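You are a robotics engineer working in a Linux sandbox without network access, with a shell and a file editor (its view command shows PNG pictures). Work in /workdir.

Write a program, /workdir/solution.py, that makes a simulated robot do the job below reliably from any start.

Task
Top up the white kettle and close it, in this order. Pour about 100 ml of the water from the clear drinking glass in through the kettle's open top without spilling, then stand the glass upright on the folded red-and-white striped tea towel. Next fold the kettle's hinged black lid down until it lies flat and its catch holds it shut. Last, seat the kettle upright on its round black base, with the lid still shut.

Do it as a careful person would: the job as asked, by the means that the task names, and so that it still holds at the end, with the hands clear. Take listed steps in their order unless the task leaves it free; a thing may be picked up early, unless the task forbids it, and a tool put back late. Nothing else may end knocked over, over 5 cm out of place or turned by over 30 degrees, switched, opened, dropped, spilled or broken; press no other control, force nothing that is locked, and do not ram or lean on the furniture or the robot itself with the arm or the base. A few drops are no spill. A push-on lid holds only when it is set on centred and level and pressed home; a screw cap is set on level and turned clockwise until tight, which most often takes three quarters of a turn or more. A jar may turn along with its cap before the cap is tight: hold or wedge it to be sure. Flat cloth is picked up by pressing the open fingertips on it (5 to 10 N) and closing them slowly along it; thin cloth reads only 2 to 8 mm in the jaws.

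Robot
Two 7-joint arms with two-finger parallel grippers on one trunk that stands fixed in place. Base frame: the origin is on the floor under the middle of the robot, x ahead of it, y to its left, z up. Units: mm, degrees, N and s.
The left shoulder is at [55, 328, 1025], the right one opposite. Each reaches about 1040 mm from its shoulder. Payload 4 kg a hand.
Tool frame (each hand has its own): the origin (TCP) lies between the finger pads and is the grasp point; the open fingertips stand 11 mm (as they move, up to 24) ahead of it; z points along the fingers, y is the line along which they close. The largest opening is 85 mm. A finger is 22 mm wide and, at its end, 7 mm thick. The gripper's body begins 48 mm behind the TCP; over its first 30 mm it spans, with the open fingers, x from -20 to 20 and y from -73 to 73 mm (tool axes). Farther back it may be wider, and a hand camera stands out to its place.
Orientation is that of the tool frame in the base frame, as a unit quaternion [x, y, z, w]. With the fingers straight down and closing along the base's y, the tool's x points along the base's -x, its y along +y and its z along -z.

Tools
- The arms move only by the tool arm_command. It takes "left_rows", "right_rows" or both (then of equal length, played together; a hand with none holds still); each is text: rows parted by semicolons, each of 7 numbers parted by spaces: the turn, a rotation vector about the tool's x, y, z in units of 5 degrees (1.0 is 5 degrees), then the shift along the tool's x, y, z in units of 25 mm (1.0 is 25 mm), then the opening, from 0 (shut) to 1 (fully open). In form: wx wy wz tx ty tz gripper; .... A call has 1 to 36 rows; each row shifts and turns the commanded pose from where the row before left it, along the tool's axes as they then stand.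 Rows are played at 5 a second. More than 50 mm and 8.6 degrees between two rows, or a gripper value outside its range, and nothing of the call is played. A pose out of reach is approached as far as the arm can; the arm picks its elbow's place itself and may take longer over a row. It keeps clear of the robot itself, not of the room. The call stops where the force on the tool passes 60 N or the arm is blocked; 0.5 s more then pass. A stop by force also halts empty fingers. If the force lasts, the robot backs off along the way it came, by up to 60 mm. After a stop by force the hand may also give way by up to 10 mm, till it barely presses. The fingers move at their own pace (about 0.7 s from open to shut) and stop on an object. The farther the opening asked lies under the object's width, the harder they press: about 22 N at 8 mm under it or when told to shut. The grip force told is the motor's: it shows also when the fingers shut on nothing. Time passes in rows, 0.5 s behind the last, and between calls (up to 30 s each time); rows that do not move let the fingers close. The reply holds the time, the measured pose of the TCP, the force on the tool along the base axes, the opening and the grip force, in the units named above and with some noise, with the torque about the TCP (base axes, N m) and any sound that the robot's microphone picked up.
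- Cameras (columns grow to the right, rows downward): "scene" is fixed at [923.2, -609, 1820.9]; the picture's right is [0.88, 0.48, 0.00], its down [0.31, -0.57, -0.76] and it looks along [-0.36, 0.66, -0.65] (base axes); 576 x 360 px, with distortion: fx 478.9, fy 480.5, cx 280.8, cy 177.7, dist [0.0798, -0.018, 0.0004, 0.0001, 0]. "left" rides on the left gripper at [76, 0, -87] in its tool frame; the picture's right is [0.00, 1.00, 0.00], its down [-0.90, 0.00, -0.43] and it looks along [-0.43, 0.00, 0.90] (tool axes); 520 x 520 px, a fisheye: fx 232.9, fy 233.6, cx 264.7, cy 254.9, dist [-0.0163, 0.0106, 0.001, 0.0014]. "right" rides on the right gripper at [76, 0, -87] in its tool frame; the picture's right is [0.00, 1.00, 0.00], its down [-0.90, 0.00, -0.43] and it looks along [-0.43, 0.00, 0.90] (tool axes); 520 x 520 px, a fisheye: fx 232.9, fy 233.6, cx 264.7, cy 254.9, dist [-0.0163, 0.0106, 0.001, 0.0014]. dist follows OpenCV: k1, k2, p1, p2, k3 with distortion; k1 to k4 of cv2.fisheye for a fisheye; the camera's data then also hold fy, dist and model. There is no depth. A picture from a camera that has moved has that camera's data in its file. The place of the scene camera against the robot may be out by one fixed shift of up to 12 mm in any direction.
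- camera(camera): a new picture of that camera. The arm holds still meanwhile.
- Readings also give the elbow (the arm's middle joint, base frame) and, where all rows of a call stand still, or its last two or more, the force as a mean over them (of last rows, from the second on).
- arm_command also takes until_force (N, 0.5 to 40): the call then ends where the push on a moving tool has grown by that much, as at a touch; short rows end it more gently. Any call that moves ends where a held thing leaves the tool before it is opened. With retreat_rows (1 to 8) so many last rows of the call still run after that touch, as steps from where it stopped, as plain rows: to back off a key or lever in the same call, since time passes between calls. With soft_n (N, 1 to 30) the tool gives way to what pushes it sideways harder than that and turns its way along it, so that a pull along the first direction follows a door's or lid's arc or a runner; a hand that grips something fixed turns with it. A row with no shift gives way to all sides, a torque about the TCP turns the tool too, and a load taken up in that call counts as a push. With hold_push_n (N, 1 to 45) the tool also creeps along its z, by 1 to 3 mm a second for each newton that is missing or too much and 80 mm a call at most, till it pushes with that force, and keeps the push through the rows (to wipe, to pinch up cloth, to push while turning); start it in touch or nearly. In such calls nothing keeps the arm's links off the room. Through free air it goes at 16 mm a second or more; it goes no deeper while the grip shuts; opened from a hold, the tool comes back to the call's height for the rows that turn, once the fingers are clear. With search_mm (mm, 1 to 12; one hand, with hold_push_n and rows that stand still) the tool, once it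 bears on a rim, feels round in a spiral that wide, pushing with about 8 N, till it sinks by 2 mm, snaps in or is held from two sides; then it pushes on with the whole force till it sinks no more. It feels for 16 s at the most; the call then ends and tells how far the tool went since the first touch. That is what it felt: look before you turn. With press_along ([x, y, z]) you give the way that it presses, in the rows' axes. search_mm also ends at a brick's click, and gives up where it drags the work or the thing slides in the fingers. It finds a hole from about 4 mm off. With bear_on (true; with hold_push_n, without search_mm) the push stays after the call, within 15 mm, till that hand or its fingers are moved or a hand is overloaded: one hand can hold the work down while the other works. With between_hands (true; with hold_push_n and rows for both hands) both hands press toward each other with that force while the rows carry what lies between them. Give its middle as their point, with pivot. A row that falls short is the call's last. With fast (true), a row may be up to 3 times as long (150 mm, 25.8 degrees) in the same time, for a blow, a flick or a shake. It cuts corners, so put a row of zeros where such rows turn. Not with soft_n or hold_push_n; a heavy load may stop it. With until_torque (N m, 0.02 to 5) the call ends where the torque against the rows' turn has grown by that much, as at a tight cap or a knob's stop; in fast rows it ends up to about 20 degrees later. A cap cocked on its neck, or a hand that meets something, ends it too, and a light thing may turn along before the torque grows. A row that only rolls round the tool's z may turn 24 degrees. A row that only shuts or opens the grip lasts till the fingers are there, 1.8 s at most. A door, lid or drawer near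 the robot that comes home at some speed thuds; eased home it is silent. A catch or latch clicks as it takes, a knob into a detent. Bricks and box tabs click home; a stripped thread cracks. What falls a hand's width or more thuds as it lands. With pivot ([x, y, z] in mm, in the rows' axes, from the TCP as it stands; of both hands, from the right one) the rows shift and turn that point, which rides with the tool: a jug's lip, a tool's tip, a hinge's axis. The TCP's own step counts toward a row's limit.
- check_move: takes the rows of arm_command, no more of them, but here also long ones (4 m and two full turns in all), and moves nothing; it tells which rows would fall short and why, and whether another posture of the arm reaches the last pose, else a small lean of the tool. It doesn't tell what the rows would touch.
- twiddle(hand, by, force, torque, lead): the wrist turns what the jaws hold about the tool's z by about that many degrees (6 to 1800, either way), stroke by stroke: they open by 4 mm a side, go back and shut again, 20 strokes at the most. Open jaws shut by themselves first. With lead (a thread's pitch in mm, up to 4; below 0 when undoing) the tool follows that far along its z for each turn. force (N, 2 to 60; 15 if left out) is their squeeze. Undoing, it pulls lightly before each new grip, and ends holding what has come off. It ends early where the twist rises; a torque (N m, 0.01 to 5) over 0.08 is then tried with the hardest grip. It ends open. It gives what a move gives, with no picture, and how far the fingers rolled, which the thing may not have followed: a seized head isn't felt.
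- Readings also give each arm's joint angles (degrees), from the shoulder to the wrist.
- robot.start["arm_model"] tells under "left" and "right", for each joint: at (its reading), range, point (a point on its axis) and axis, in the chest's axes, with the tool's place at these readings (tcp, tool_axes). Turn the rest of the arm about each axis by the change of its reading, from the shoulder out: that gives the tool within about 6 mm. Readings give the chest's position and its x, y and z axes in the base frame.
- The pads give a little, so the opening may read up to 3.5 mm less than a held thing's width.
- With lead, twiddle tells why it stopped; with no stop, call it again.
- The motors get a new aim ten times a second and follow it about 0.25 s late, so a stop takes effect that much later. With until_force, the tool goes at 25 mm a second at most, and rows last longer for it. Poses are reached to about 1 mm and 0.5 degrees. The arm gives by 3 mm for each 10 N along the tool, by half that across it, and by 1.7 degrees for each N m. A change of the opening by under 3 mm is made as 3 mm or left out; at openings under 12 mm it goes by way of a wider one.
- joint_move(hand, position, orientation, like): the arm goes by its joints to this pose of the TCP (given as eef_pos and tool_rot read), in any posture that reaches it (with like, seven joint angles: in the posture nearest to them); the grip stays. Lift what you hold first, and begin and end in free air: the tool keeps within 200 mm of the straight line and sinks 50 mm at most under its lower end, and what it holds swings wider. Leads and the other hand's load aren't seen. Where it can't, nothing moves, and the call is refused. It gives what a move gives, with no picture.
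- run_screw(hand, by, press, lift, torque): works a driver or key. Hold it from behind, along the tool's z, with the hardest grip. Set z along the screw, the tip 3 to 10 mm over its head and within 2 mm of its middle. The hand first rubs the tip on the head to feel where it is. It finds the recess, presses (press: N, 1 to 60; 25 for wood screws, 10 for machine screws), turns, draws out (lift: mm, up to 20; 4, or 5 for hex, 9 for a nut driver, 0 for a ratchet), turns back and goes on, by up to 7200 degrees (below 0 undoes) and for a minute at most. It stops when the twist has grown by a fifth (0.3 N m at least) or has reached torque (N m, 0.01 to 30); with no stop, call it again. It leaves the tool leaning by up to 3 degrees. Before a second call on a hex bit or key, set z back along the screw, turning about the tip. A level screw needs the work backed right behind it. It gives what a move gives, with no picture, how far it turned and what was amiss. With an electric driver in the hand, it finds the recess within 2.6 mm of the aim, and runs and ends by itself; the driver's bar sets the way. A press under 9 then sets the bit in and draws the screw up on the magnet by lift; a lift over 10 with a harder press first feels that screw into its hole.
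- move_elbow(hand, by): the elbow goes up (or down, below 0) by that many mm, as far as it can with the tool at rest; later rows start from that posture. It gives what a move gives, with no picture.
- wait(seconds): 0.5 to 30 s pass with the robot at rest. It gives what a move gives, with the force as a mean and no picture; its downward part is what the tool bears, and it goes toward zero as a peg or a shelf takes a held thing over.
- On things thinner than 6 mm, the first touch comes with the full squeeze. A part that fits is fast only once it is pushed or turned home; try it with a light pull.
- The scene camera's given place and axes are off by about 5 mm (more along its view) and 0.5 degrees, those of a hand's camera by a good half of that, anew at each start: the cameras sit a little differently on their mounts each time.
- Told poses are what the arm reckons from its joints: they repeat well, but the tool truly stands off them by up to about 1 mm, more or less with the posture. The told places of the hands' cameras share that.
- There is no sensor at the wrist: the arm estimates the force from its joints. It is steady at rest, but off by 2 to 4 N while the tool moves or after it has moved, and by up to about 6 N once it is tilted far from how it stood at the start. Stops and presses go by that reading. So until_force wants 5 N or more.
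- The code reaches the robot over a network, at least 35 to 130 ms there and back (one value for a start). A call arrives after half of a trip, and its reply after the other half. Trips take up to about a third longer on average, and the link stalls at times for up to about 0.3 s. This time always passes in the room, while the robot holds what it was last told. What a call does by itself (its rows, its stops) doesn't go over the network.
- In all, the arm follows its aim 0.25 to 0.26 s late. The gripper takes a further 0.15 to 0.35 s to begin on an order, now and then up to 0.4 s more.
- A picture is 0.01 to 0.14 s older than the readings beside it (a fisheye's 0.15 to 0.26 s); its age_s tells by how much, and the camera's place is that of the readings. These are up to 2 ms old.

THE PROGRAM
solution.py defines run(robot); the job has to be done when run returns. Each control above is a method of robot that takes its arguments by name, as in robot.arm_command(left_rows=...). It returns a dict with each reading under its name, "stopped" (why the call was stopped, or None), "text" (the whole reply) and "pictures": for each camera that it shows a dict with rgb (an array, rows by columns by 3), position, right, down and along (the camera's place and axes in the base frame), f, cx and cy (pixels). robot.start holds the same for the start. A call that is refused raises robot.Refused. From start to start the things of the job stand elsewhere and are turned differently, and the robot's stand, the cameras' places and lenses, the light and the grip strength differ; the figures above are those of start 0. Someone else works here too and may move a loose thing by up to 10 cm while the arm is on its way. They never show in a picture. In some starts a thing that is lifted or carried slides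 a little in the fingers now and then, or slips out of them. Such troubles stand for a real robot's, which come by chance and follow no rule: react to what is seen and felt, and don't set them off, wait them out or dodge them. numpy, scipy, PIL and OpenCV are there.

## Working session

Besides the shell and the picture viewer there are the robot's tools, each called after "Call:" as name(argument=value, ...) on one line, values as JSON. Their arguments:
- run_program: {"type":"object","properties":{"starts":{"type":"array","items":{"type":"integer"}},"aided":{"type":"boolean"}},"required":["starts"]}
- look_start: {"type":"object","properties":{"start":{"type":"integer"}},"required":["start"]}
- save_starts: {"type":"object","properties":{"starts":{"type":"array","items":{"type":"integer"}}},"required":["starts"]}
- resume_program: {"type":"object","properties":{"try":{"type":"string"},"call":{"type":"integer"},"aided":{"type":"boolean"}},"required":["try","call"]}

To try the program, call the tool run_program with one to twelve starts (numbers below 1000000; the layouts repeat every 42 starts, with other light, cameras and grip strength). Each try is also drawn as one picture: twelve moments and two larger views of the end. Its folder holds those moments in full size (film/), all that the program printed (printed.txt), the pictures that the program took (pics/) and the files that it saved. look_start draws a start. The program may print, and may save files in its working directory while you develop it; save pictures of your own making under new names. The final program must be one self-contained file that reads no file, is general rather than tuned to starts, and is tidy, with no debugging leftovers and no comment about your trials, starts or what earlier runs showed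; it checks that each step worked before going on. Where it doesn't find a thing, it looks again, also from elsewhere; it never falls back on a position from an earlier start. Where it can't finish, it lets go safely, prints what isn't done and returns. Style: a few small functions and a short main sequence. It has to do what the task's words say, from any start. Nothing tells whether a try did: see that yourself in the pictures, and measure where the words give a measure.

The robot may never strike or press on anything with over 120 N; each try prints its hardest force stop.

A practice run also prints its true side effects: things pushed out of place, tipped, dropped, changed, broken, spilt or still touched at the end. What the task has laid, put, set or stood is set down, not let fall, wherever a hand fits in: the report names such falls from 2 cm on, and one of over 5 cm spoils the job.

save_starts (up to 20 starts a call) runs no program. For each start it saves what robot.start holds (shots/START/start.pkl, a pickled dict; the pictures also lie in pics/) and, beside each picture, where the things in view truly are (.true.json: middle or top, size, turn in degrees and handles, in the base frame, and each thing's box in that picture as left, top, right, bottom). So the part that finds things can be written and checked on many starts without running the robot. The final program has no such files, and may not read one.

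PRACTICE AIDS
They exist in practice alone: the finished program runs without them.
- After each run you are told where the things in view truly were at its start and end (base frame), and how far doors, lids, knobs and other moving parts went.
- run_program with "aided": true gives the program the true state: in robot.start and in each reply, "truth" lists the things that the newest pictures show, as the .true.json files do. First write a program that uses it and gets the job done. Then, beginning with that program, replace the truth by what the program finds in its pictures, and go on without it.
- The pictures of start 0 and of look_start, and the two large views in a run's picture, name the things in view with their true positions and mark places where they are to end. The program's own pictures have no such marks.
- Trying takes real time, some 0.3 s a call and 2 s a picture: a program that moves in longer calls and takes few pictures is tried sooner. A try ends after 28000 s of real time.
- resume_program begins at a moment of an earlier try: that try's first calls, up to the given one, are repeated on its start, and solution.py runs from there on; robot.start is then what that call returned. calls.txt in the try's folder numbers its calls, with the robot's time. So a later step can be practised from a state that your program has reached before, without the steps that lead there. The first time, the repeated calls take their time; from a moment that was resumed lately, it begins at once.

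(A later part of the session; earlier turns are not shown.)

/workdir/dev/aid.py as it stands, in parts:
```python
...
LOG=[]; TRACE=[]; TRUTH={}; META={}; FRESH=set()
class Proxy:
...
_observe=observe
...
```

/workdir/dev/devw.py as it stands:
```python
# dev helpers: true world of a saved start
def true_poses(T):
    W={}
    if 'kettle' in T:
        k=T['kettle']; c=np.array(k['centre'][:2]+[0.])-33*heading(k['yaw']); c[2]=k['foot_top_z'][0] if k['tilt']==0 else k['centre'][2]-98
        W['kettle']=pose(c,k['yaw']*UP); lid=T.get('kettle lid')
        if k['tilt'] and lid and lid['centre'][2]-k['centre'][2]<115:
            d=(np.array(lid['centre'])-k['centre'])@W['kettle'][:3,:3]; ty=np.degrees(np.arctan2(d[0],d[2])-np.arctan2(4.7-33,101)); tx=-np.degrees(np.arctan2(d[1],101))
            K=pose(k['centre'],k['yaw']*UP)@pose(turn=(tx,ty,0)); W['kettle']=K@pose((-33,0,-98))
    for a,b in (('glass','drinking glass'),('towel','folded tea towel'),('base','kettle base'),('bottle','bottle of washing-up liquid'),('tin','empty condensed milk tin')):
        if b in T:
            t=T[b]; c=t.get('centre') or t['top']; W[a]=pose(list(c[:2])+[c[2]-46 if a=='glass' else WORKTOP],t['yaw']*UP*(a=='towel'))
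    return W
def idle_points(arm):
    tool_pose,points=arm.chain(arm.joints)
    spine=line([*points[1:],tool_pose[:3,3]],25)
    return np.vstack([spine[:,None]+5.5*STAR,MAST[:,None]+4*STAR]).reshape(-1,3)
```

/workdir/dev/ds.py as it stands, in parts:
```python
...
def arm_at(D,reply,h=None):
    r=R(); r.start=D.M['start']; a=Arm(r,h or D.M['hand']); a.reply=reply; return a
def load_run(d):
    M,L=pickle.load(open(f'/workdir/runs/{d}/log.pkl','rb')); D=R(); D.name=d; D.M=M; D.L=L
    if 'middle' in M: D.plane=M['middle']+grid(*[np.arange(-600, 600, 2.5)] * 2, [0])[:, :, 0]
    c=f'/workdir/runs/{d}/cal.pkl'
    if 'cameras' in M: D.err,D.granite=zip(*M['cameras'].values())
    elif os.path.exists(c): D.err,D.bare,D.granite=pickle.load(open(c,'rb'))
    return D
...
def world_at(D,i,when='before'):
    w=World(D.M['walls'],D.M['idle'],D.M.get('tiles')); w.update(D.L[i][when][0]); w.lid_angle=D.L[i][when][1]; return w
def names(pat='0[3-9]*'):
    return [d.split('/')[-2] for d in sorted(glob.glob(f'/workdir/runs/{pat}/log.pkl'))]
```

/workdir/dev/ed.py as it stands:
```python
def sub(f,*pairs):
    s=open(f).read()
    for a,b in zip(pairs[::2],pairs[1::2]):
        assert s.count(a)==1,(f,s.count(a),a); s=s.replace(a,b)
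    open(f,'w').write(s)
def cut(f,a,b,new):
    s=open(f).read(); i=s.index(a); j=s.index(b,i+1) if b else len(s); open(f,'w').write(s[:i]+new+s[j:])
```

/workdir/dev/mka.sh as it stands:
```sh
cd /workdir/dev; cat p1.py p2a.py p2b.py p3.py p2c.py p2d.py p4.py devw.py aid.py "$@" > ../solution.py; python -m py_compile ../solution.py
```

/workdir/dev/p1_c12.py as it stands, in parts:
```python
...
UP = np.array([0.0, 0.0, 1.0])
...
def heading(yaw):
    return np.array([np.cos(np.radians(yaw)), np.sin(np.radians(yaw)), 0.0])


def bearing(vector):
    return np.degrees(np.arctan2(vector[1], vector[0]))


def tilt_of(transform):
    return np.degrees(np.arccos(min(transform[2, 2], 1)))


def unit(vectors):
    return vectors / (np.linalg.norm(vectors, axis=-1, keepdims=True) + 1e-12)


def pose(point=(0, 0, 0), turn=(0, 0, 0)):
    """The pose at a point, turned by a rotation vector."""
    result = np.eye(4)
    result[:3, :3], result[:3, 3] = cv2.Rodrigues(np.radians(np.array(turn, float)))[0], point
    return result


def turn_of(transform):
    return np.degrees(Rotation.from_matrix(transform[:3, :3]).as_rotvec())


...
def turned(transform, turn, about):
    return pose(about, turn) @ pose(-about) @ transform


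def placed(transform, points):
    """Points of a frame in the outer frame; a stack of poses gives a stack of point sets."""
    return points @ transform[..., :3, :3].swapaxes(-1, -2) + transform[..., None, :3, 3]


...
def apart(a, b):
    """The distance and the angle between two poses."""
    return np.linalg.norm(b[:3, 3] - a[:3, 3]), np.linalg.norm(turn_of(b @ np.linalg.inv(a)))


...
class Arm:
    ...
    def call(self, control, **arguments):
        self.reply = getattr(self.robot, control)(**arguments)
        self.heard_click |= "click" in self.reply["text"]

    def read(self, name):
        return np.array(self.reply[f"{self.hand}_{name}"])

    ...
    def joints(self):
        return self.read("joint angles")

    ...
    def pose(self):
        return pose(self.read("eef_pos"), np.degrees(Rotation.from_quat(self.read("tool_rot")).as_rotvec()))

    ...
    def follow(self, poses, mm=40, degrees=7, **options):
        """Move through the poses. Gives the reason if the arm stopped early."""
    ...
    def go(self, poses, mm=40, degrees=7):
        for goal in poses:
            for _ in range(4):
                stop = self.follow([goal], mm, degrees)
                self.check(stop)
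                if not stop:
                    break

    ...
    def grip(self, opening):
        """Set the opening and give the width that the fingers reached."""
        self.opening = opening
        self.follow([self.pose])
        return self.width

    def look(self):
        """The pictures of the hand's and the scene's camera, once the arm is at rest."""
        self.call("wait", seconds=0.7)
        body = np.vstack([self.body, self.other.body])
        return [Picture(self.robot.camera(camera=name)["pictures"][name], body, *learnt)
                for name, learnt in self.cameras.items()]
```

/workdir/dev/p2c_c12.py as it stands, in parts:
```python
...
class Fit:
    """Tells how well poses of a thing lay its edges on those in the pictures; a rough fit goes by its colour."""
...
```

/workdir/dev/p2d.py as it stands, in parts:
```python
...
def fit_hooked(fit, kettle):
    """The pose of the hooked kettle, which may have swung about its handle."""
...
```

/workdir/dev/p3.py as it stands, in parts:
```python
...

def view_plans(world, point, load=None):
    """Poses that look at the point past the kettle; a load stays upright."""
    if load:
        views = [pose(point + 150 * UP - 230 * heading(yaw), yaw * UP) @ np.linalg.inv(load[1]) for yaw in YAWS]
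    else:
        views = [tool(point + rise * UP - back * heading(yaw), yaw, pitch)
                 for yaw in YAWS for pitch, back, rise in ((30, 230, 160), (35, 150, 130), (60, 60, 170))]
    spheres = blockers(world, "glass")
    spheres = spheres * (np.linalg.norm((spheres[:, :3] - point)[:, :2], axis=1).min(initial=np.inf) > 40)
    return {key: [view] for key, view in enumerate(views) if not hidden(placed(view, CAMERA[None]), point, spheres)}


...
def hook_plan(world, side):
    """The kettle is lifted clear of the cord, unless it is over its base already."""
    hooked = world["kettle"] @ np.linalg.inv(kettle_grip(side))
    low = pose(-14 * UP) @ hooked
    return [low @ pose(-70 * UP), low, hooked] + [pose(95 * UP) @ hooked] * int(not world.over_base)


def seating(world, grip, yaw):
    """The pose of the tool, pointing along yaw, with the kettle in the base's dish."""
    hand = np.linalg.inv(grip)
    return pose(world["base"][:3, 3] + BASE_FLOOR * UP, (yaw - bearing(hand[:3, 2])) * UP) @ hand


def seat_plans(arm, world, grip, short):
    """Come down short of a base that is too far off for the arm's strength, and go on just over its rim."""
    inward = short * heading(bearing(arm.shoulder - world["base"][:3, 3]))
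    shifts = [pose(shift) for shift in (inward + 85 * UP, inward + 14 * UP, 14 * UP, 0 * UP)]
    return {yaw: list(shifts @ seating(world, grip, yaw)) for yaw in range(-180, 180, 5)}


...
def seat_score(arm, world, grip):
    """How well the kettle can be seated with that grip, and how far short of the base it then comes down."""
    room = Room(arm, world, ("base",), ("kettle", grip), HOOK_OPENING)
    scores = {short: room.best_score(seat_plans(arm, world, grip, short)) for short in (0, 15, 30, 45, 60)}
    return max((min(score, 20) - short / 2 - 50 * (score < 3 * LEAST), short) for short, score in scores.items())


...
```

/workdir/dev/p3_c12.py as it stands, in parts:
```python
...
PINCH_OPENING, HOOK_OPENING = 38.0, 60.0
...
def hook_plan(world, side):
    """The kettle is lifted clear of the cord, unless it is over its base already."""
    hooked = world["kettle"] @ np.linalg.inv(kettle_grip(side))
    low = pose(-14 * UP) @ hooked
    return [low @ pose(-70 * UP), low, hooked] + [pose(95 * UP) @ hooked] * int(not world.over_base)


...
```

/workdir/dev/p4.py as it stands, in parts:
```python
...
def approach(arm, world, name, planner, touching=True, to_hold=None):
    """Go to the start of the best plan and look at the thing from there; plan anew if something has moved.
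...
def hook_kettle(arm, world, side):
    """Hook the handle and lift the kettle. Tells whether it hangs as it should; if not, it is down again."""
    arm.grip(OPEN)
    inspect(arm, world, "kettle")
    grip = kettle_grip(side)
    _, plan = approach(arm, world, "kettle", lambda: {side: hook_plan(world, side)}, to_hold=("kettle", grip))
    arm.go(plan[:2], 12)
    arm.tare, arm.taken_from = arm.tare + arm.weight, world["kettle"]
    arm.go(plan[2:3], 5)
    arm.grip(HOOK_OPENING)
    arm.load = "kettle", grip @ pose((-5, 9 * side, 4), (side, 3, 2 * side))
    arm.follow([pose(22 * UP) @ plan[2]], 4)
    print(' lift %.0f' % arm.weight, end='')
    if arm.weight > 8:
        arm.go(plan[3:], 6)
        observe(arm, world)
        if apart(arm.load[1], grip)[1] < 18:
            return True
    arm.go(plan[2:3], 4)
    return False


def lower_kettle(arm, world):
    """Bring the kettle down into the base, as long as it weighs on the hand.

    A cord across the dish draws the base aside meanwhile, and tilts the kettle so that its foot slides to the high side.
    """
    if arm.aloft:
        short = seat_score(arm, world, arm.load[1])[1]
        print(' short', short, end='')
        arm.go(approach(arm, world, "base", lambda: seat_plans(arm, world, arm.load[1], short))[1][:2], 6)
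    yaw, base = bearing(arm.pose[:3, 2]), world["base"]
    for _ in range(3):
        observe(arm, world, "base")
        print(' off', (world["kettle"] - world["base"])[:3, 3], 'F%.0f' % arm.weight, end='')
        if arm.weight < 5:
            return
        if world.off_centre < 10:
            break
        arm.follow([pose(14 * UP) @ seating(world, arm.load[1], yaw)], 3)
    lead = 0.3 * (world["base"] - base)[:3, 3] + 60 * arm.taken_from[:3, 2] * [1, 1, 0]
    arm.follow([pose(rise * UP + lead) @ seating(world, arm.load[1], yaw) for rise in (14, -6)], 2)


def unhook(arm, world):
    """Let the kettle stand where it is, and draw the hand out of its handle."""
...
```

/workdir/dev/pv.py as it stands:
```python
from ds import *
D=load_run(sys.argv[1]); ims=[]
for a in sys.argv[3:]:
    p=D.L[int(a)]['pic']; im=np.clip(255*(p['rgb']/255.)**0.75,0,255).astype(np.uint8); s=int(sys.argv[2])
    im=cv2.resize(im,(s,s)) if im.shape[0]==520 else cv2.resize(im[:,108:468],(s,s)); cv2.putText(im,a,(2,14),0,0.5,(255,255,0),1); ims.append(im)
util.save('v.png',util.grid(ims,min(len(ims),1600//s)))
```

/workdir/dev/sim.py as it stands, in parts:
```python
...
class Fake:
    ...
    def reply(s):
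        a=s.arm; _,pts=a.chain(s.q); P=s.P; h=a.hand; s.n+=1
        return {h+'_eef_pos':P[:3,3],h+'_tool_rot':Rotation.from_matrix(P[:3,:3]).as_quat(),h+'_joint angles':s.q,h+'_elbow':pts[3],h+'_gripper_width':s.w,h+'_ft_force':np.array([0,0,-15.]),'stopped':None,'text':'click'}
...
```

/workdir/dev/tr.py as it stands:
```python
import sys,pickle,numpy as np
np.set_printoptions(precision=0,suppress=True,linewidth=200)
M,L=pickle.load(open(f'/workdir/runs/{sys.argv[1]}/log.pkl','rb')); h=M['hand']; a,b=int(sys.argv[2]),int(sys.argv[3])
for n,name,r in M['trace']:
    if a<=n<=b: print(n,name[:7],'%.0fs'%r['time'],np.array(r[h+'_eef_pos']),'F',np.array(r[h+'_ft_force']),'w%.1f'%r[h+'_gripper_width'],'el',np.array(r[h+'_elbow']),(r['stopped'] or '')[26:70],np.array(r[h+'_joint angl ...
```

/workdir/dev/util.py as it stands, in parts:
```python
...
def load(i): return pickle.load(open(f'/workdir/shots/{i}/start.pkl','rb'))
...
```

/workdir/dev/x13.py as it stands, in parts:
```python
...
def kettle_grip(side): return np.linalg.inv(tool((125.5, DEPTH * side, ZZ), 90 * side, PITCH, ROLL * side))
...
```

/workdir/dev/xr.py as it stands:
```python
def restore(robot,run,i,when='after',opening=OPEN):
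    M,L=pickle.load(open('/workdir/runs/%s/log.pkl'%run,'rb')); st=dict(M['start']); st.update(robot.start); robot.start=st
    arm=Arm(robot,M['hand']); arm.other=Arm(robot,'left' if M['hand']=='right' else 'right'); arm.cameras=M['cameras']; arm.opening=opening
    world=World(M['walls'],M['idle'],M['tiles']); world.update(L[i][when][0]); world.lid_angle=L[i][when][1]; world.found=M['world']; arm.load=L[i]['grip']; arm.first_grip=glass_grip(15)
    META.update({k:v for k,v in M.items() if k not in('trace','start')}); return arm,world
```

View /workdir/dev/v.png

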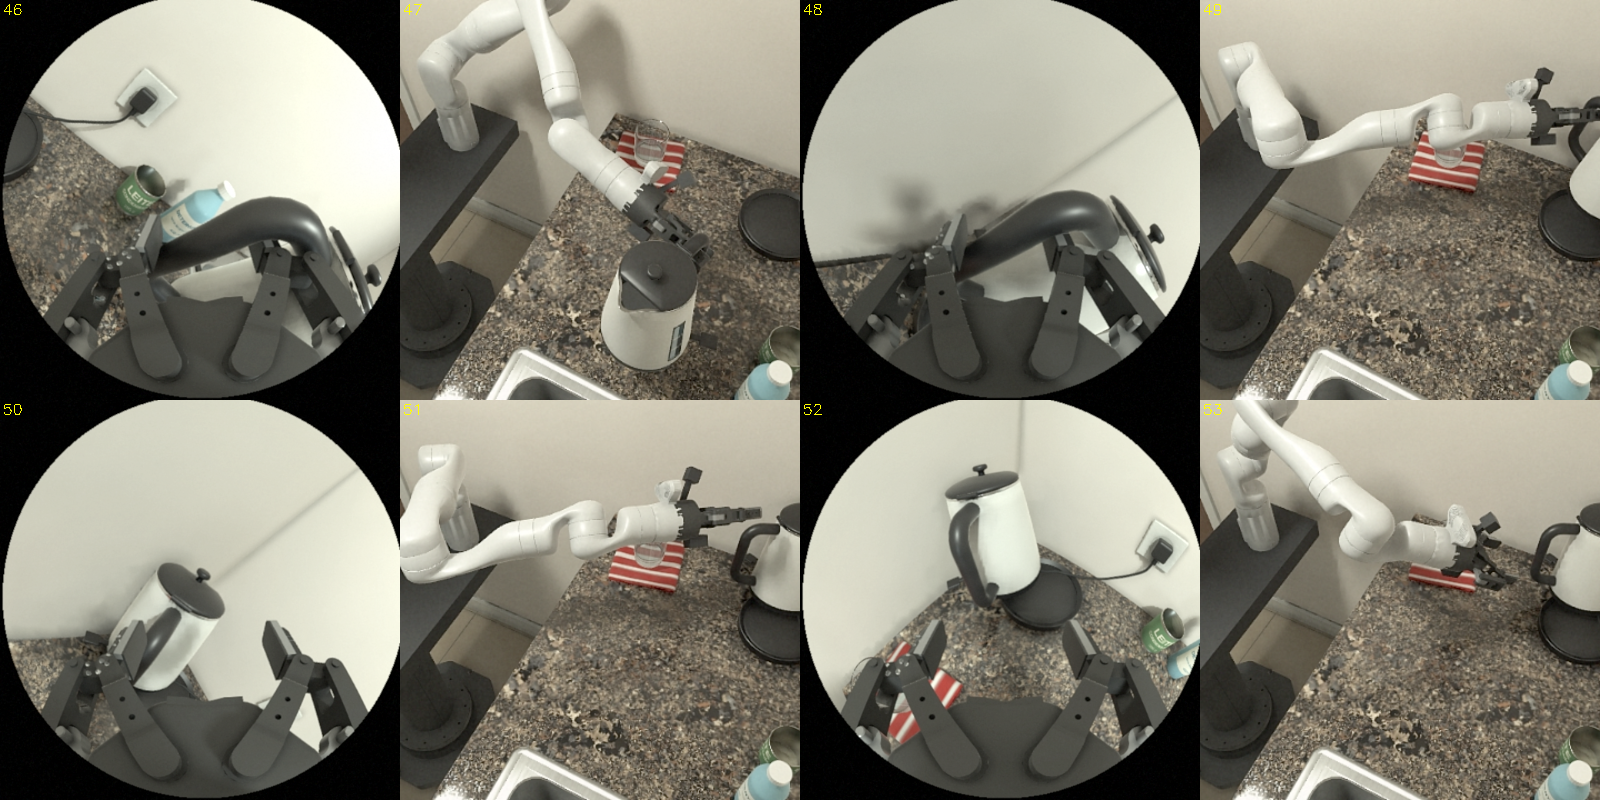

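```bash
cd /workdir/dev; python tr.py 064_start8425 177 181; python - <<'E'
from ds import *
D=load_run('064_start8425')
for i in (46,48,90,92,94):
    l=D.L[i]; G=l['grip'][1]; a=arm_at(D,l['last']); up,lo=placed(G,np.array([(113,0,165.),(130,0,92)])); side=min((1,-1),key=lambda s:apart(kettle_grip(s),G)[1])
    print(i,up,lo,turn_of(np.linalg.inv(kettle_grip(side))@G),tilt_of(a.pose@G),a.read('moment'))
for n,name,r in D.M['trace']:
    if 155<=n<=178: print(n,np.array(r['left_moment']),r['left_gripper_width'],r['left_grasp_force'],'pitch %.1f'%np.degrees(np.arcsin(-arm_at(D,r).pose[2,2])))
E
python tr.py 064_start8425 296 322 q; python pv.py 064_start8425 400 78 79 80 81 82 83 84 85
```

```text
177 arm_com 256s [ 853.  394. 1143.] F [ 2.  0. -2.] w60.4 el [ 344.   43. 1143.] d): the held thing left the tool; the comman 
178 arm_com 258s [ 854.  394. 1138.] F [ 1. -2. -2.] w85.2 el [ 346.   42. 1138.]  
179 arm_com 261s [ 799.  349. 1175.] F [ 2. -0. -2.] w85.2 el [ 289.    5. 1163.]  
180 wait 262s [ 800.  349. 1175.] F [ 2. -0. -2.] w85.2 el [ 289.    5. 1162.]  
46 [ 19.2  42.3 -10.6] [-16.  -22.4   3.3] [-0.4  1.8 -2.3] 2.655902379474666 [ 1.4 -0.6  0.2]
48 [22.8 36.3 -4.5] [-17.4 -26.8  -0.2] [ 3.5  4.5 17.9] 4.784479252548615 [1.1 1.3 0.3]
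90 [ 19.6 -38.6 -11.8] [-17.1  25.1   2.8] [1.  3.3 2. ] 4.183558271812349 [-1.9 -0.2 -0.1]
92 [ 19.2 -35.9  -9.6] [-18.9  27.    4.9] [1.  4.4 1.7] 1.7447692448245875 [-1.9 -0.2  0.2]
94 [ 19.1 -35.5  -9.6] [-19.3  27.3   4.5] [0.9 4.7 0.3] 0.35077419010355343 [-1.7  0.1  0.2]
155 [ 1.4 -0.6  0. ] 63.6 17.2 pitch 10.8
156 [ 1.4 -0.8  0.1] 63.6 17.3 pitch 10.0
157 [ 1.4 -0.6  0.2] 63.6 17.0 pitch 10.0
160 [ 1.4 -0.3  0.1] 63.6 17.0 pitch 11.4
161 [ 1.5 -0.2  0.4] 62.8 18.2 pitch 11.0
162 [ 1.6 -0.2  0.5] 62.4 17.7 pitch 11.2
163 [ 1.4 -0.4  0.4] 62.4 18.1 pitch 10.9
164 [1.5 0.1 0.2] 62.4 17.2 pitch 11.0
165 [1.4 0.1 0.1] 62.4 17.0 pitch 10.9
166 [1.4 0.1 0. ] 62.4 17.0 pitch 10.5
167 [1.5 0.2 0.5] 61.6 18.8 pitch 10.6
168 [1.5 0.3 0.6] 61.6 18.5 pitch 10.8
169 [1.5 0.4 0.4] 61.2 18.2 pitch 11.0
170 [1.4 1.  0.3] 61.2 17.6 pitch 11.1
171 [1.2 1.2 0.4] 68.0 18.2 pitch 12.0
172 [1.1 0.9 0.6] 62.4 16.4 pitch 10.7
173 [1.1 0.9 0.4] 61.2 16.6 pitch 10.8
174 [1.1 1.3 0.3] 61.2 2.1 pitch 11.6
177 [-0.2  0.   0.3] 60.4 0.2 pitch 6.0
178 [-0.1 -0.2  0.3] 85.2 0.1 pitch 6.0
296 joint_m 422s [ 876.  266. 1298.] F [ 2. -0. -2.] w85.2 el [ 262.  321. 1394.]  [ 4. 29. -1. 70. 57.  2. -6.]
297 joint_m 426s [ 839.  269. 1270.] F [ 3. -1. -1.] w85.2 el [ 234.  316. 1408.]  [ 6. 24.  3. 82. -0. -7. 50.]
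298 joint_m 428s [ 783.  274. 1226.] F [ 2.  0. -1.] w85.2 el [ 201.  324. 1421.]  [  4.  20.  -0.  98.  -3. -19.  54.]
299 joint_m 429s [ 746.  276. 1198.] F [ 2.  1. -1.] w85.2 el [ 185.  326. 1427.]  [  4.  17.  -1. 108.  -2. -26.  53.]
300 joint_m 431s [ 746.  277. 1100.] F [ 2. -1.  0.] w85.2 el [ 252.  321. 1399.]  [  4.  27.  -1. 115.  -2. -44.  52.]
301 joint_m 432s [ 746.  276. 1028.] F [ 3. -3.  2.] w85.2 el [ 309.  314. 1364.]  [  5.  36.  -0. 118.  -2. -55.  52.]
302 wait 433s [ 747.  276. 1028.] F [ 3. -3.  2.] w85.2 el [ 309.  314. 1364.]  [  5.  36.  -0. 118.  -2. -55.  52.]
305 arm_com 434s [ 746.  275. 1029.] F [ 3. -3.  3.] w85.2 el [ 310.  315. 1363.]  [  5.  36.  -0. 119.  -1. -56.  51.]
306 arm_com 436s [ 815.  274. 1016.] F [ 1. -0. -1.] w85.2 el [ 348.  313. 1331.]  [  4.  43.   0. 106.   0. -50.  50.]
307 arm_com 438s [ 814.  272. 1028.] F [ 0. -0. -9.] w84.8 el [ 339.  310. 1339.]  [  5.  42.   0. 105.  -2. -48.  51.]
308 arm_com 440s [ 815.  271. 1033.] F [ 3. -2. -1.] w64.4 el [ 337.  312. 1341.]  [  5.  41.  -0. 105.  -2. -48.  49.]
309 arm_com 442s [ 814.  273. 1033.] F [  2.  -0. -16.] w63.6 el [ 327.  315. 1350.]  [  4.  39.   0. 104.  -0. -42.  50.]
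310 arm_com 444s [ 805.  269. 1037.] F [-1. -1. -8.] w61.2 el [ 305.  315. 1366.] d): the arm was blocked; the commanded pose  [  5.  36.   0. 104.  -1. -32.  49.]
311 arm_com 446s [ 791.  274. 1036.] F [  2.  -0. -16.] w61.2 el [ 313.  325. 1361.]  [  2.  37.  -2. 108.   2. -43.  46.]
312 arm_com 448s [ 793.  276. 1035.] F [ 3.  3. -4.] w70.4 el [ 322.  313. 1354.] d): the held thing left the tool; the comman [  5.  38.   0. 109.  -1. -48.  49.]
313 arm_com 449s [ 793.  273. 1032.] F [ 2. -2. -1.] w61.2 el [ 324.  316. 1352.]  [  4.  39.  -0. 109.  -1. -49.  48.]
314 wait 450s [ 792.  277. 1031.] F [ 2.  2. -0.] w61.2 el [ 325.  317. 1352.]  [  4.  39.   0. 109.  -0. -48.  48.]
317 arm_com 452s [ 804.  275. 1014.] F [-1.  1.  0.] w85.2 el [ 344.  324. 1335.]  [  2.  42.   0. 108.   7. -51.  48.]
318 arm_com 453s [ 804.  276. 1014.] F [ 1.  1. -1.] w85.2 el [ 344.  326. 1335.]  [  2.  42.   0. 108.   7. -51.  48.]
319 arm_com 456s [ 736.  284. 1026.] F [3. 0. 1.] w85.2 el [ 309.  332. 1364.]  [  1.  36.   0. 120.   8. -58.  48.]
320 wait 458s [ 736.  284. 1026.] F [ 3. -0.  0.] w85.2 el [ 309.  332. 1364.]  [  1.  36.   0. 120.   8. -58.  48.]
```

View /workdir/dev/v.png

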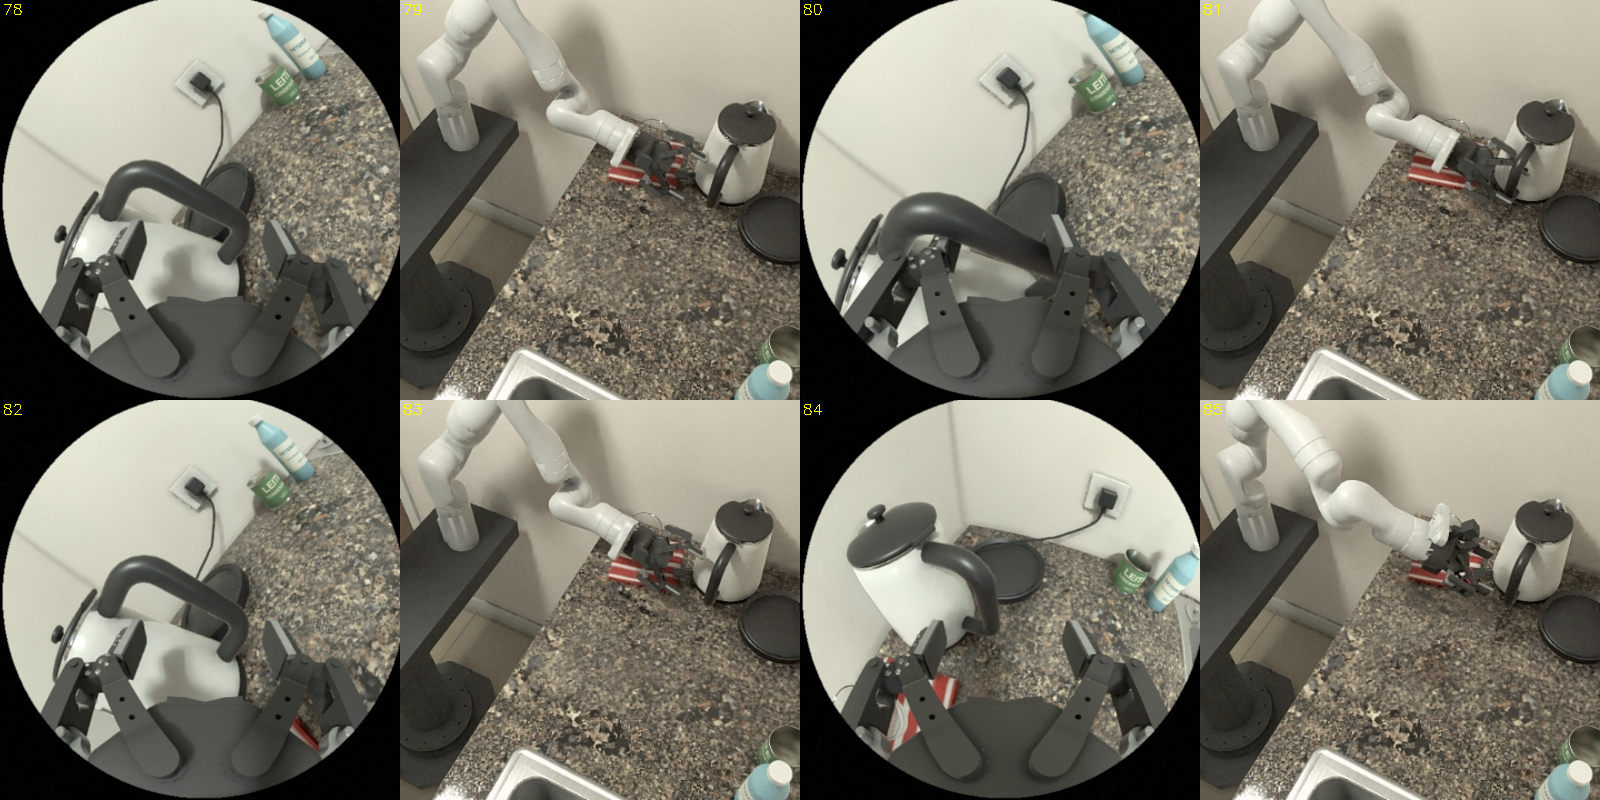

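```bash
cd /workdir/dev; python - <<'E'
from ds import *
D=load_run('064_start8425')
for n,name,r in D.M['trace']:
    if 307<=n<=313 or 349<=n<=354:
        a=arm_at(D,r); print(n,a.pose[:3,3],'pitch %.1f yaw %.1f'%(np.degrees(np.arcsin(-a.pose[2,2])),bearing(a.pose[:3,2])),a.read('ft_force'),a.read('moment'),a.joints,a.width)
    if n==310: print(r['text'])
for i in(78,80,82,88):
    w=world_at(D,i,'after'); print(i,{n:p[:2,3] for n,p in w.items()},bearing(w['kettle'][:3,0]))
print(D.M['walls'])
# lifts in all runs: rise achieved, by wrist posture
rows=[]
for d in names('0[4-9]*'):
    D=load_run(d)
    if 'hand' not in D.M: continue
    T=D.M['trace']; h=D.M['hand']
    for (n0,_,r0),(n1,nm,r1) in zip(T,T[1:]):
        if nm=='arm_command' and 58<r0[h+'_gripper_width']<68 and r0[h+'_ft_force'][2]>-7 and r1[h+'_ft_force'][2]<-11 and abs(r0[h+'_eef_pos'][2]-1032)<6:
            a,b=arm_at(D,r0),arm_at(D,r1); rows.append((b.pose[2,3]-a.pose[2,3],np.degrees(np.arcsin(-b.pose[2,2])),b.joints[4],b.joints[5],b.joints[1],b.weight,int(d[9:])))
rows=np.array(sorted(rows)); print(rows[:14]); print(rows[np.abs(rows[:,2])<12])
E
```

```text
307 [ 814.2  271.8 1027.7] pitch 8.9 yaw -3.6 [ 0.  -0.5 -8.6] [-0.4 -0.6  0.2] [  5.2  41.6   0.5 105.4  -1.5 -48.1  50.6] 84.8
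308 [ 815.   270.9 1033. ] pitch 8.5 yaw -3.8 [ 3.2 -1.8 -0.8] [-1.3 -0.4  0.1] [  4.7  41.3  -0.1 105.2  -1.5 -48.1  49.4] 64.4
309 [ 813.7  272.7 1033. ] pitch 11.6 yaw -4.1 [  2.1  -0.4 -15.5] [-2.   0.2  0.2] [  4.5  39.4   0.1 104.5  -0.4 -42.3  49.7] 63.6
310 [ 804.7  269.  1036.8] pitch 17.1 yaw -4.2 [-0.6 -0.6 -7.6] [-1.1 -0.3  0.3] [  4.8  35.7   0.  103.5  -1.  -32.1  49. ] 61.2
time: 443.7
left_eef_pos: [804.7, 269.0, 1036.8]
left_tool_rot: [0.721, -0.356, 0.551, -0.223]
left_ft_force: [-0.6, -0.6, -7.6]
left_moment: [-1.05, -0.35, 0.34]
left_gripper_width: 61.2
left_grasp_force: 11.1
left_joint angles: [4.8, 35.7, 0.0, 103.5, -1.0, -32.1, 49.0]
left_elbow: [305.1, 315.0, 1365.9]
right_eef_pos: [374.8, -335.4, 1129.1]
right_tool_rot: [-0.001, 1.0, 0.0, 0.002]
right_ft_force: [-1.7, -0.4, 0.3]
right_moment: [0.15, -0.33, 0.01]
right_gripper_width: 85.2
right_grasp_force: 0.0
right_joint angles: [104.4, -27.9, 70.0, 92.9, 26.4, 96.5, 146.6]
right_elbow: [116.9, -512.9, 1400.1]
left joints allow a turn about the tool's z of: [300.0, -360.0]
chest position: [0.3, -0.0, 1024.9]
chest axes: [[1.0, 0.0, -0.0002], [0.0, 1.0, -0.0001], [0.0002, 0.0001, 1.0]]
stops so far: 1
stopped in row 8 (left hand): the arm was blocked; the commanded pose is now the measured one
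311 [ 791.2  273.5 1036.5] pitch 12.3 yaw -5.4 [  1.9  -0.2 -15.8] [-1.9 -0.1 -0. ] [  2.4  36.9  -1.7 108.5   2.  -43.1  46. ] 61.2
312 [ 792.9  276.3 1035. ] pitch 9.9 yaw -3.5 [ 2.6  2.7 -4.2] [-0.3 -0.6  0.1] [  4.8  38.5   0.5 109.2  -1.1 -47.8  49.3] 70.4
313 [ 792.8  273.2 1032.4] pitch 9.7 yaw -4.1 [ 1.8 -2.4 -0.7] [-1.2 -0.3  0.2] [  4.3  38.9  -0.4 109.3  -0.7 -48.6  47.7] 61.2
349 [ 808.1  274.4 1016.5] pitch 9.9 yaw -4.4 [ 0.4  0.1 -0.9] [-0.2 -0.2  0.1] [  4.8  41.9   1.2 106.7   0.8 -48.6  48.6] 85.2
350 [ 807.7  274.  1027.7] pitch 10.2 yaw -4.3 [ 1.7 -0.6 -7.4] [-0.3 -0.4  0.1] [  5.1  40.4   1.4 106.4   0.6 -46.6  48.8] 84.8
351 [ 807.8  273.1 1031.5] pitch 9.9 yaw -4.7 [ 1.3 -3.6 -0.1] [-1.4 -0.   0.2] [  4.4  40.1   0.6 106.3   0.9 -46.5  47.5] 63.2
352 [ 807.8  274.7 1045.8] pitch 10.7 yaw -3.6 [  1.5  -1.9 -16.2] [-1.8 -0.2  0.4] [  6.1  38.    2.3 105.8  -0.4 -43.1  50.1] 62.4
353 [ 808.1  275.2 1132.9] pitch 10.0 yaw -3.9 [  1.7  -0.5 -15.4] [-1.9 -0.2 -0.1] [  5.8  29.3   2.2 101.3   0.3 -30.7  49.5] 62.4
354 [ 808.1  275.  1132.6] pitch 10.0 yaw -3.9 [  1.6  -0.6 -15.6] [-1.9 -0.2 -0.1] [  5.8  29.4   2.2 101.3   0.3 -30.7  49.5] 62.4
78 {'kettle': array([812.2, 399.4]), 'towel': array([617.5, 364.1]), 'base': array([956.2, 315.5]), 'bottle': array([1018.7,  -34. ]), 'tin': array([1033.7,   31. ]), 'glass': array([619.3, 366.4])} -93.9579422385431
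80 {'kettle': array([808.8, 403.8]), 'towel': array([617.5, 364.1]), 'base': array([956.2, 315.5]), 'bottle': array([1018.7,  -34. ]), 'tin': array([1033.7,   31. ]), 'glass': array([619.3, 366.4])} -97.51619589618149
82 {'kettle': array([802.8, 400.5]), 'towel': array([617.5, 364.1]), 'base': array([956.2, 315.5]), 'bottle': array([1013.7,  -79. ]), 'tin': array([1033.7,   31. ]), 'glass': array([619.3, 366.4])} -94.3811958961815
88 {'kettle': array([802.9, 401. ]), 'towel': array([617.5, 364.1]), 'base': array([956.2, 318. ]), 'bottle': array([1013.7,  -79. ]), 'tin': array([1033.7,   31. ]), 'glass': array([619.3, 366.4])} -94.0961958961815
(array([[0., 1., 0.],
       [1., 0., 0.]]), array([ 482.5, 1107.2]))
[[   0.    11.6   -0.4  -42.3   39.4   15.5 8425. ]
 [   8.6    9.9  -55.5  -15.9   59.2   14.9 8411. ]
 [  11.3   10.7   41.4  -44.2   41.6   16.9 8418. ]
 [  11.8   10.8   21.4  -41.9   39.9   13.2 5399. ]
 [  13.5   10.5  -56.   -51.1   40.9   14.1 8408. ]
 [  13.5   10.6  -32.5  -43.4   40.4   13.8 8414. ]
 [  13.6   10.5   27.   -45.4   63.1   14.6 8419. ]
 [  13.6   10.9   17.7  -39.    40.9   11.7 8400. ]
 [  13.7   10.8  -23.6  -44.4   55.4   15.4 8425. ]
 [  13.8   10.3   27.3  -29.3   71.7   17.  4216. ]
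 [  13.8   10.4   53.7  -44.    44.7   14.5 4239. ]
 [  13.9   10.2   27.9  -35.1   73.1   15.8 8404. ]
 [  13.9   10.4    8.7  -40.2   43.2   18.7 5312. ]
 [  13.9   10.6   -0.9  -39.    41.1   13.6 8420. ]]
[[   0.    11.6   -0.4  -42.3   39.4   15.5 8425. ]
 [  13.9   10.4    8.7  -40.2   43.2   18.7 5312. ]
 [  13.9   10.6   -0.9  -39.    41.1   13.6 8420. ]
 [  14.3   10.7   -0.4  -43.1   38.    16.2 8425. ]
 [  15.7   10.5    5.6  -22.    60.9   12.9 8427. ]
 [  16.3    9.8    2.2  -46.2   37.5   17.2 8409. ]
 [  18.7   10.3   -2.4  -13.3   63.7   15.6 4234. ]]
```

```bash
cd /workdir/dev; cat > x14.py <<'E'

def run(robot):
    robot=Proxy(robot); d,i=SRC; M,L=pickle.load(open('/workdir/runs/%s/log.pkl'%d,'rb')); robot.start={**L[i]['last'],**robot.start}
    arm,world=restore(robot,d,i); world.done_with=('glass','towel','base')
    side=min((1,-1),key=lambda s:apart(hook_plan(world,s)[0],arm.pose)[1])
    def note(tag):
        pictures=arm.look(); world['kettle']=fit_hooked(Fit(pictures,world,'kettle'),arm.load_pose); G=np.linalg.inv(arm.pose)@world['kettle']; arm.load='kettle',G
        up,lo=placed(G,np.array([(113,0,165.),(130,0,92)])); psi=turn_of(np.linalg.inv(kettle_grip(side))@G)[2]*side
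        print(' %s(%.0f %.0f y%.0f w%.0f g%.0f)'%(tag,up[2],lo[2],psi,arm.width,arm.read('grasp_force')),end='')
        return arm.weight>6 and lo[2]<14 and abs(psi)<14
    def jiggle(w,sign):
        p=arm.pose; ahead=heading(bearing(p[:3,2])); steps=[pose(sign*x*ahead)@p for x in(0,-8,-24,-40,-48,-48,-40,-24,-8,0,0)]; rows=[]
        for k in range(len(steps)-1):
            arm.opening=w if k in(1,2,3,4) else HOOK_OPENING; rows.append(arm.rows(np.array(steps[k:k+2]))[arm.hand+'_rows'])
        arm.call('arm_command',**{arm.hand+'_rows':';'.join(rows)})
        if arm.reply['stopped']: print('!',end=''); arm.grip(HOOK_OPENING); arm.follow([p],8)
    try:
      for UPT in CASES:
        print('\n',UPT,end='')
        plan=hook_plan(world,side); arm.go(plan[:1],12); _observe(arm,world,'kettle'); plan=hook_plan(world,side); arm.go(plan[:2],12)
        arm.tare=arm.tare+arm.weight; arm.go(plan[2:3],5); arm.grip(HOOK_OPENING); arm.load='kettle',kettle_grip(side)@pose((-5,9*side,4),(side,3,2*side))
        p=pose(45*UP)@plan[2]; arm.follow([p],4); q=turned(p,UPT*np.cross(heading(bearing(p[:3,2])),UP),p[:3,3]); arm.follow([q],4,1); ok=note('h p%.0f'%np.degrees(np.arcsin(-arm.pose[2,2])))
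        for k in range(6):
            if ok: jiggle(72 if k<3 else 85,1); ok=note('j')
        arm.follow([p],4,1); arm.follow([plan[2]],4); unhook(arm,world)
    except Exception as e: traceback.print_exc(file=sys.stdout)
    META['trace']=TRACE; META['start']={k:v for k,v in robot.start.items()}; pickle.dump((META,LOG),open('log.pkl','wb'))
SRC='062_start8411',50
CASES=[0,5,-3,8]
E
sh mka.sh xr.py x14.py
```

```text
(no output)
```

Call:
resume_program(try="062_start8411", call=165, aided=false)

```text
start 8411: the program ran to its end; ended at 290 s after 46 calls; force stops 0; side effects: none; picture: runs/065_start8411/film.png
truly, at the start (base frame, mm): drinking glass middle [670.0, -66.0, 956.0], turned 63.0 degrees; kettle middle [840.0, 53.0, 1008.0], turned 97.0 degrees; folded tea towel middle [556.0, 152.0, 918.0], turned 6.0 degrees; kettle lid middle [837.0, 75.0, 1166.0], turned to 81.8 degrees (shut 0.0, open 82.0); kettle base top [880.0, 346.0, 927.0], turned 89.0 degrees
truly, at the end (base frame, mm): drinking glass middle [556.0, 149.0, 973.0], turned 73.0 degrees; kettle middle [891.0, 116.0, 1008.0], turned 166.0 degrees; folded tea towel middle [556.0, 152.0, 918.0], turned 6.0 degrees; kettle lid middle [918.0, 109.0, 1109.0], turned to -0.0 degrees (shut 0.0, open 82.0); kettle base top [880.0, 346.0, 927.0], turned 89.0 degrees; kettle switch middle [891.0, 216.0, 932.0], turned to 0.0 degrees (shut 0.0, open 14.0); kettle base cord middle [960.0, 181.0, 967.0]; kettle base middle [880.0, 346.0, 921.0], turned 179.0 degrees; top kitchen unit drawer middle [725.0, 199.0, 787.0], slid to 0.0 (shut 0.0, open 475.0); empty condensed milk tin middle [1030.0, 30.0, 951.0], turned -180.0 degrees; kettle base plug middle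 [1088.0, 140.0, 1080.0], turned -90.0 degrees; bottle of washing-up liquid middle [1008.0, -69.0, 1002.0], turned -90.0 degrees; washing-up liquid cap middle [1008.0, -69.0, 1091.0], turned -90.0 degrees; second kitchen unit drawer middle [725.0, 199.0, 642.0], slid to 0.0 (shut 0.0, open 475.0)
truly, parts that move: kettle lid turns from 0 (shut) to 82 (open) degrees: 81.8 at the start, -0 to 81.8 on the way, -0 at the end; kettle switch turns from 0 (shut) to 14 (open) degrees: 0 at the start, 0 to 0.1 on the way, 0 at the end; top kitchen unit drawer slides from 0 (shut) to 475 (open) mm: 0 at the start, 0 to 0 on the way, 0 at the end; second kitchen unit drawer slides from 0 (shut) to 475 (open) mm: 0 at the start, 0 to 0 on the way, 0 at the end

 0 h p10(-12 4 y2 w64 g16) j(-11 4 y3 w65 g15) j(-10 4 y3 w63 g17) j(-10 5 y2 w63 g16) j(-7 5 y-0 w64 g16) j(-3 -0 y-14 w64 g15)! j(-5 -9 y-51 w61 g1)Traceback (most recent call last):
  File "solution.py", line 1727, in run
    arm.follow([p],4,1); arm.follow([plan[2]],4); unhook(arm,world)
                                                  ~~~~~~^^^^^^^^^^^
  File "solution.py", line 1546, in unhook
    arm.go([low, low, away], 6)
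    ~~~~~~^^^^^^^^^^^^^^^^^^^^^
  File "solution.py", line 290, in go
    self.check(stop)
    ~~~~~~~~~~^^^^^^
  File "solution.py", line 284, in check
    raise Unfinished(f"the arm stopped: {stop}")
<run_path>.Unfinished: the arm stopped: out of reach
```

```bash
cd /workdir/dev; sed -i 's/^CASES=.*/CASES=[8,5,3]/; s/72 if k<3 else 85/85/' x14.py; sh mka.sh xr.py x14.py
```

```text
(no output)
```

Call:
resume_program(try="062_start8411", call=165, aided=false)

```text
start 8411: the program ran to its end; ended at 448 s after 143 calls; force stops 0; side effects: cream glass is still touched; kettle is still touched; cream glass does not stay where it was left; picture: runs/066_start8411/film.png
truly, at the start (base frame, mm): drinking glass middle [670.0, -66.0, 956.0], turned 63.0 degrees; kettle middle [840.0, 53.0, 1008.0], turned 97.0 degrees; folded tea towel middle [556.0, 152.0, 918.0], turned 6.0 degrees; kettle lid middle [837.0, 75.0, 1166.0], turned to 81.8 degrees (shut 0.0, open 82.0); kettle base top [880.0, 346.0, 927.0], turned 89.0 degrees
truly, at the end (base frame, mm): drinking glass middle [518.0, 164.0, 980.0], turned 67.0 degrees; kettle middle [837.0, 67.0, 1011.0], turned 78.0 degrees; folded tea towel middle [545.0, 152.0, 918.0], turned 5.0 degrees; kettle lid middle [831.0, 37.0, 1111.0], turned to -0.0 degrees (shut 0.0, open 82.0); kettle base top [880.0, 346.0, 927.0], turned 89.0 degrees; kettle base cord middle [957.0, 176.0, 968.0]; kettle switch middle [937.0, 72.0, 935.0], turned to 0.0 degrees (shut 0.0, open 14.0); kettle base plug middle [1088.0, 140.0, 1080.0], turned -90.0 degrees; empty condensed milk tin middle [1030.0, 30.0, 951.0], turned -180.0 degrees; kettle base middle [880.0, 346.0, 921.0], turned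 179.0 degrees; bottle of washing-up liquid middle [1008.0, -69.0, 1002.0], turned -90.0 degrees; washing-up liquid cap middle [1008.0, -69.0, 1091.0], turned -90.0 degrees; top kitchen unit drawer middle [725.0, 199.0, 787.0], slid to 0.0 (shut 0.0, open 475.0); second kitchen unit drawer middle [725.0, 199.0, 642.0], slid to 0.0 (shut 0.0, open 475.0); plug middle [1022.0, -243.0, 926.0], turned -90.0 degrees
truly, parts that move: kettle lid turns from 0 (shut) to 82 (open) degrees: 81.8 at the start, -0 to 81.8 on the way, -0 at the end; kettle switch turns from 0 (shut) to 14 (open) degrees: 0 at the start, 0 to 0 on the way, 0 at the end; top kitchen unit drawer slides from 0 (shut) to 475 (open) mm: 0 at the start, 0 to 0 on the way, 0 at the end; second kitchen unit drawer slides from 0 (shut) to 475 (open) mm: 0 at the start, 0 to 0 on the way, 0 at the end

 8 h p2(-11 3 y10 w64 g15) j(-9 4 y11 w64 g17) j(-8 6 y13 w66 g18) j(-9 7 y13 w64 g16) j(-8 8 y13 w66 g16) j(-8 9 y13 w65 g15) j(-8 10 y14 w64 g16)
 5 h p5(-10 4 y11 w63 g16) j(-10 4 y10 w64 g15) j(-8 8 y11 w64 g16) j(-8 10 y11 w64 g16) j(-6 13 y13 w65 g15) j(-6 14 y14 w65 g16) j(-6 15 y13 w65 g15)
 3 h p7(-10 3 y7 w64 g14) j(-8 7 y10 w64 g15) j(-8 8 y11 w64 g16) j(-8 10 y11 w63 g16) j(-7 12 y12 w65 g17) j(-9 11 y11 w65 g17) j(-7 14 y12 w63 g17)Traceback (most recent call last):
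  File "solution.py", line 1727, in run
    arm.follow([p],4,1); arm.follow([plan[2]],4); unhook(arm,world)
                                                  ~~~~~~^^^^^^^^^^^
  File "solution.py", line 1546, in unhook
    arm.go([low, low, away], 6)
    ~~~~~~^^^^^^^^^^^^^^^^^^^^^
  File "solution.py", line 290, in go
    self.check(stop)
    ~~~~~~~~~~^^^^^^
  File "solution.py", line 284, in check
    raise Unfinished(f"the arm stopped: {stop}")
<run_path>.Unfinished: the arm stopped: stopped in row 3 (left hand): the arm was blocked (hand on something outside); the commanded pose is now the measured one
```

```bash
cd /workdir/dev
python - <<'E'
from ed import *
sub('p3.py','''def view_plans(''','''def hanging_grip(side):
    """The kettle's pose in the tool once its weight has drawn it along the finger."""
    return kettle_grip(side) @ pose((-5, 9 * side, 4), (side, 3, 2 * side))


def nose_up(place):
    """The tool's pose for carrying: tipped up a little, the hooked kettle swings toward the hand and not off its tips."""
    return turned(place, 4 * unit(np.cross(place[:3, 2], UP)), place[:3, 3])


def view_plans(''',
'[pose(95 * UP) @ hooked] * int','[nose_up(pose(95 * UP) @ hooked)] * int',
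'''    return {yaw: list(shifts @ seating(world, grip, yaw)) for yaw in range(-180, 180, 5)}''',
'''    ways = {yaw: shifts @ seating(world, grip, yaw) for yaw in range(-180, 180, 5)}
    return {yaw: [nose_up(way[0]), *way[1:]] for yaw, way in ways.items()}''')
sub('p4.py','arm.load = "kettle", grip @ pose((-5, 9 * side, 4), (side, 3, 2 * side))','arm.load = "kettle", hanging_grip(side)',
'if apart(arm.load[1], grip)[1] < 18:','if apart(arm.load[1], hanging_grip(side))[1] < 18:',
'''    grip = kettle_grip(side)
    _, plan = approach(arm, world, "kettle", lambda: {side: hook_plan(world, side)}, to_hold=("kettle", grip))''',
'''    _, plan = approach(arm, world, "kettle", lambda: {side: hook_plan(world, side)}, to_hold=("kettle", kettle_grip(side)))''',
'def lower_kettle(arm, world):','def lower_kettle(arm, world, side):',
'short = seat_score(arm, world, arm.load[1])[1]','short = seat_score(arm, world, hanging_grip(side))[1]',
'lambda: seat_plans(arm, world, arm.load[1], short))[1][:2], 6)','lambda: seat_plans(arm, world, hanging_grip(side), short))[1][1:2], 6)',
'            lower_kettle(arm, world)','            lower_kettle(arm, world, side)')
E
sh mka.sh
```

```text
(no output)
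```

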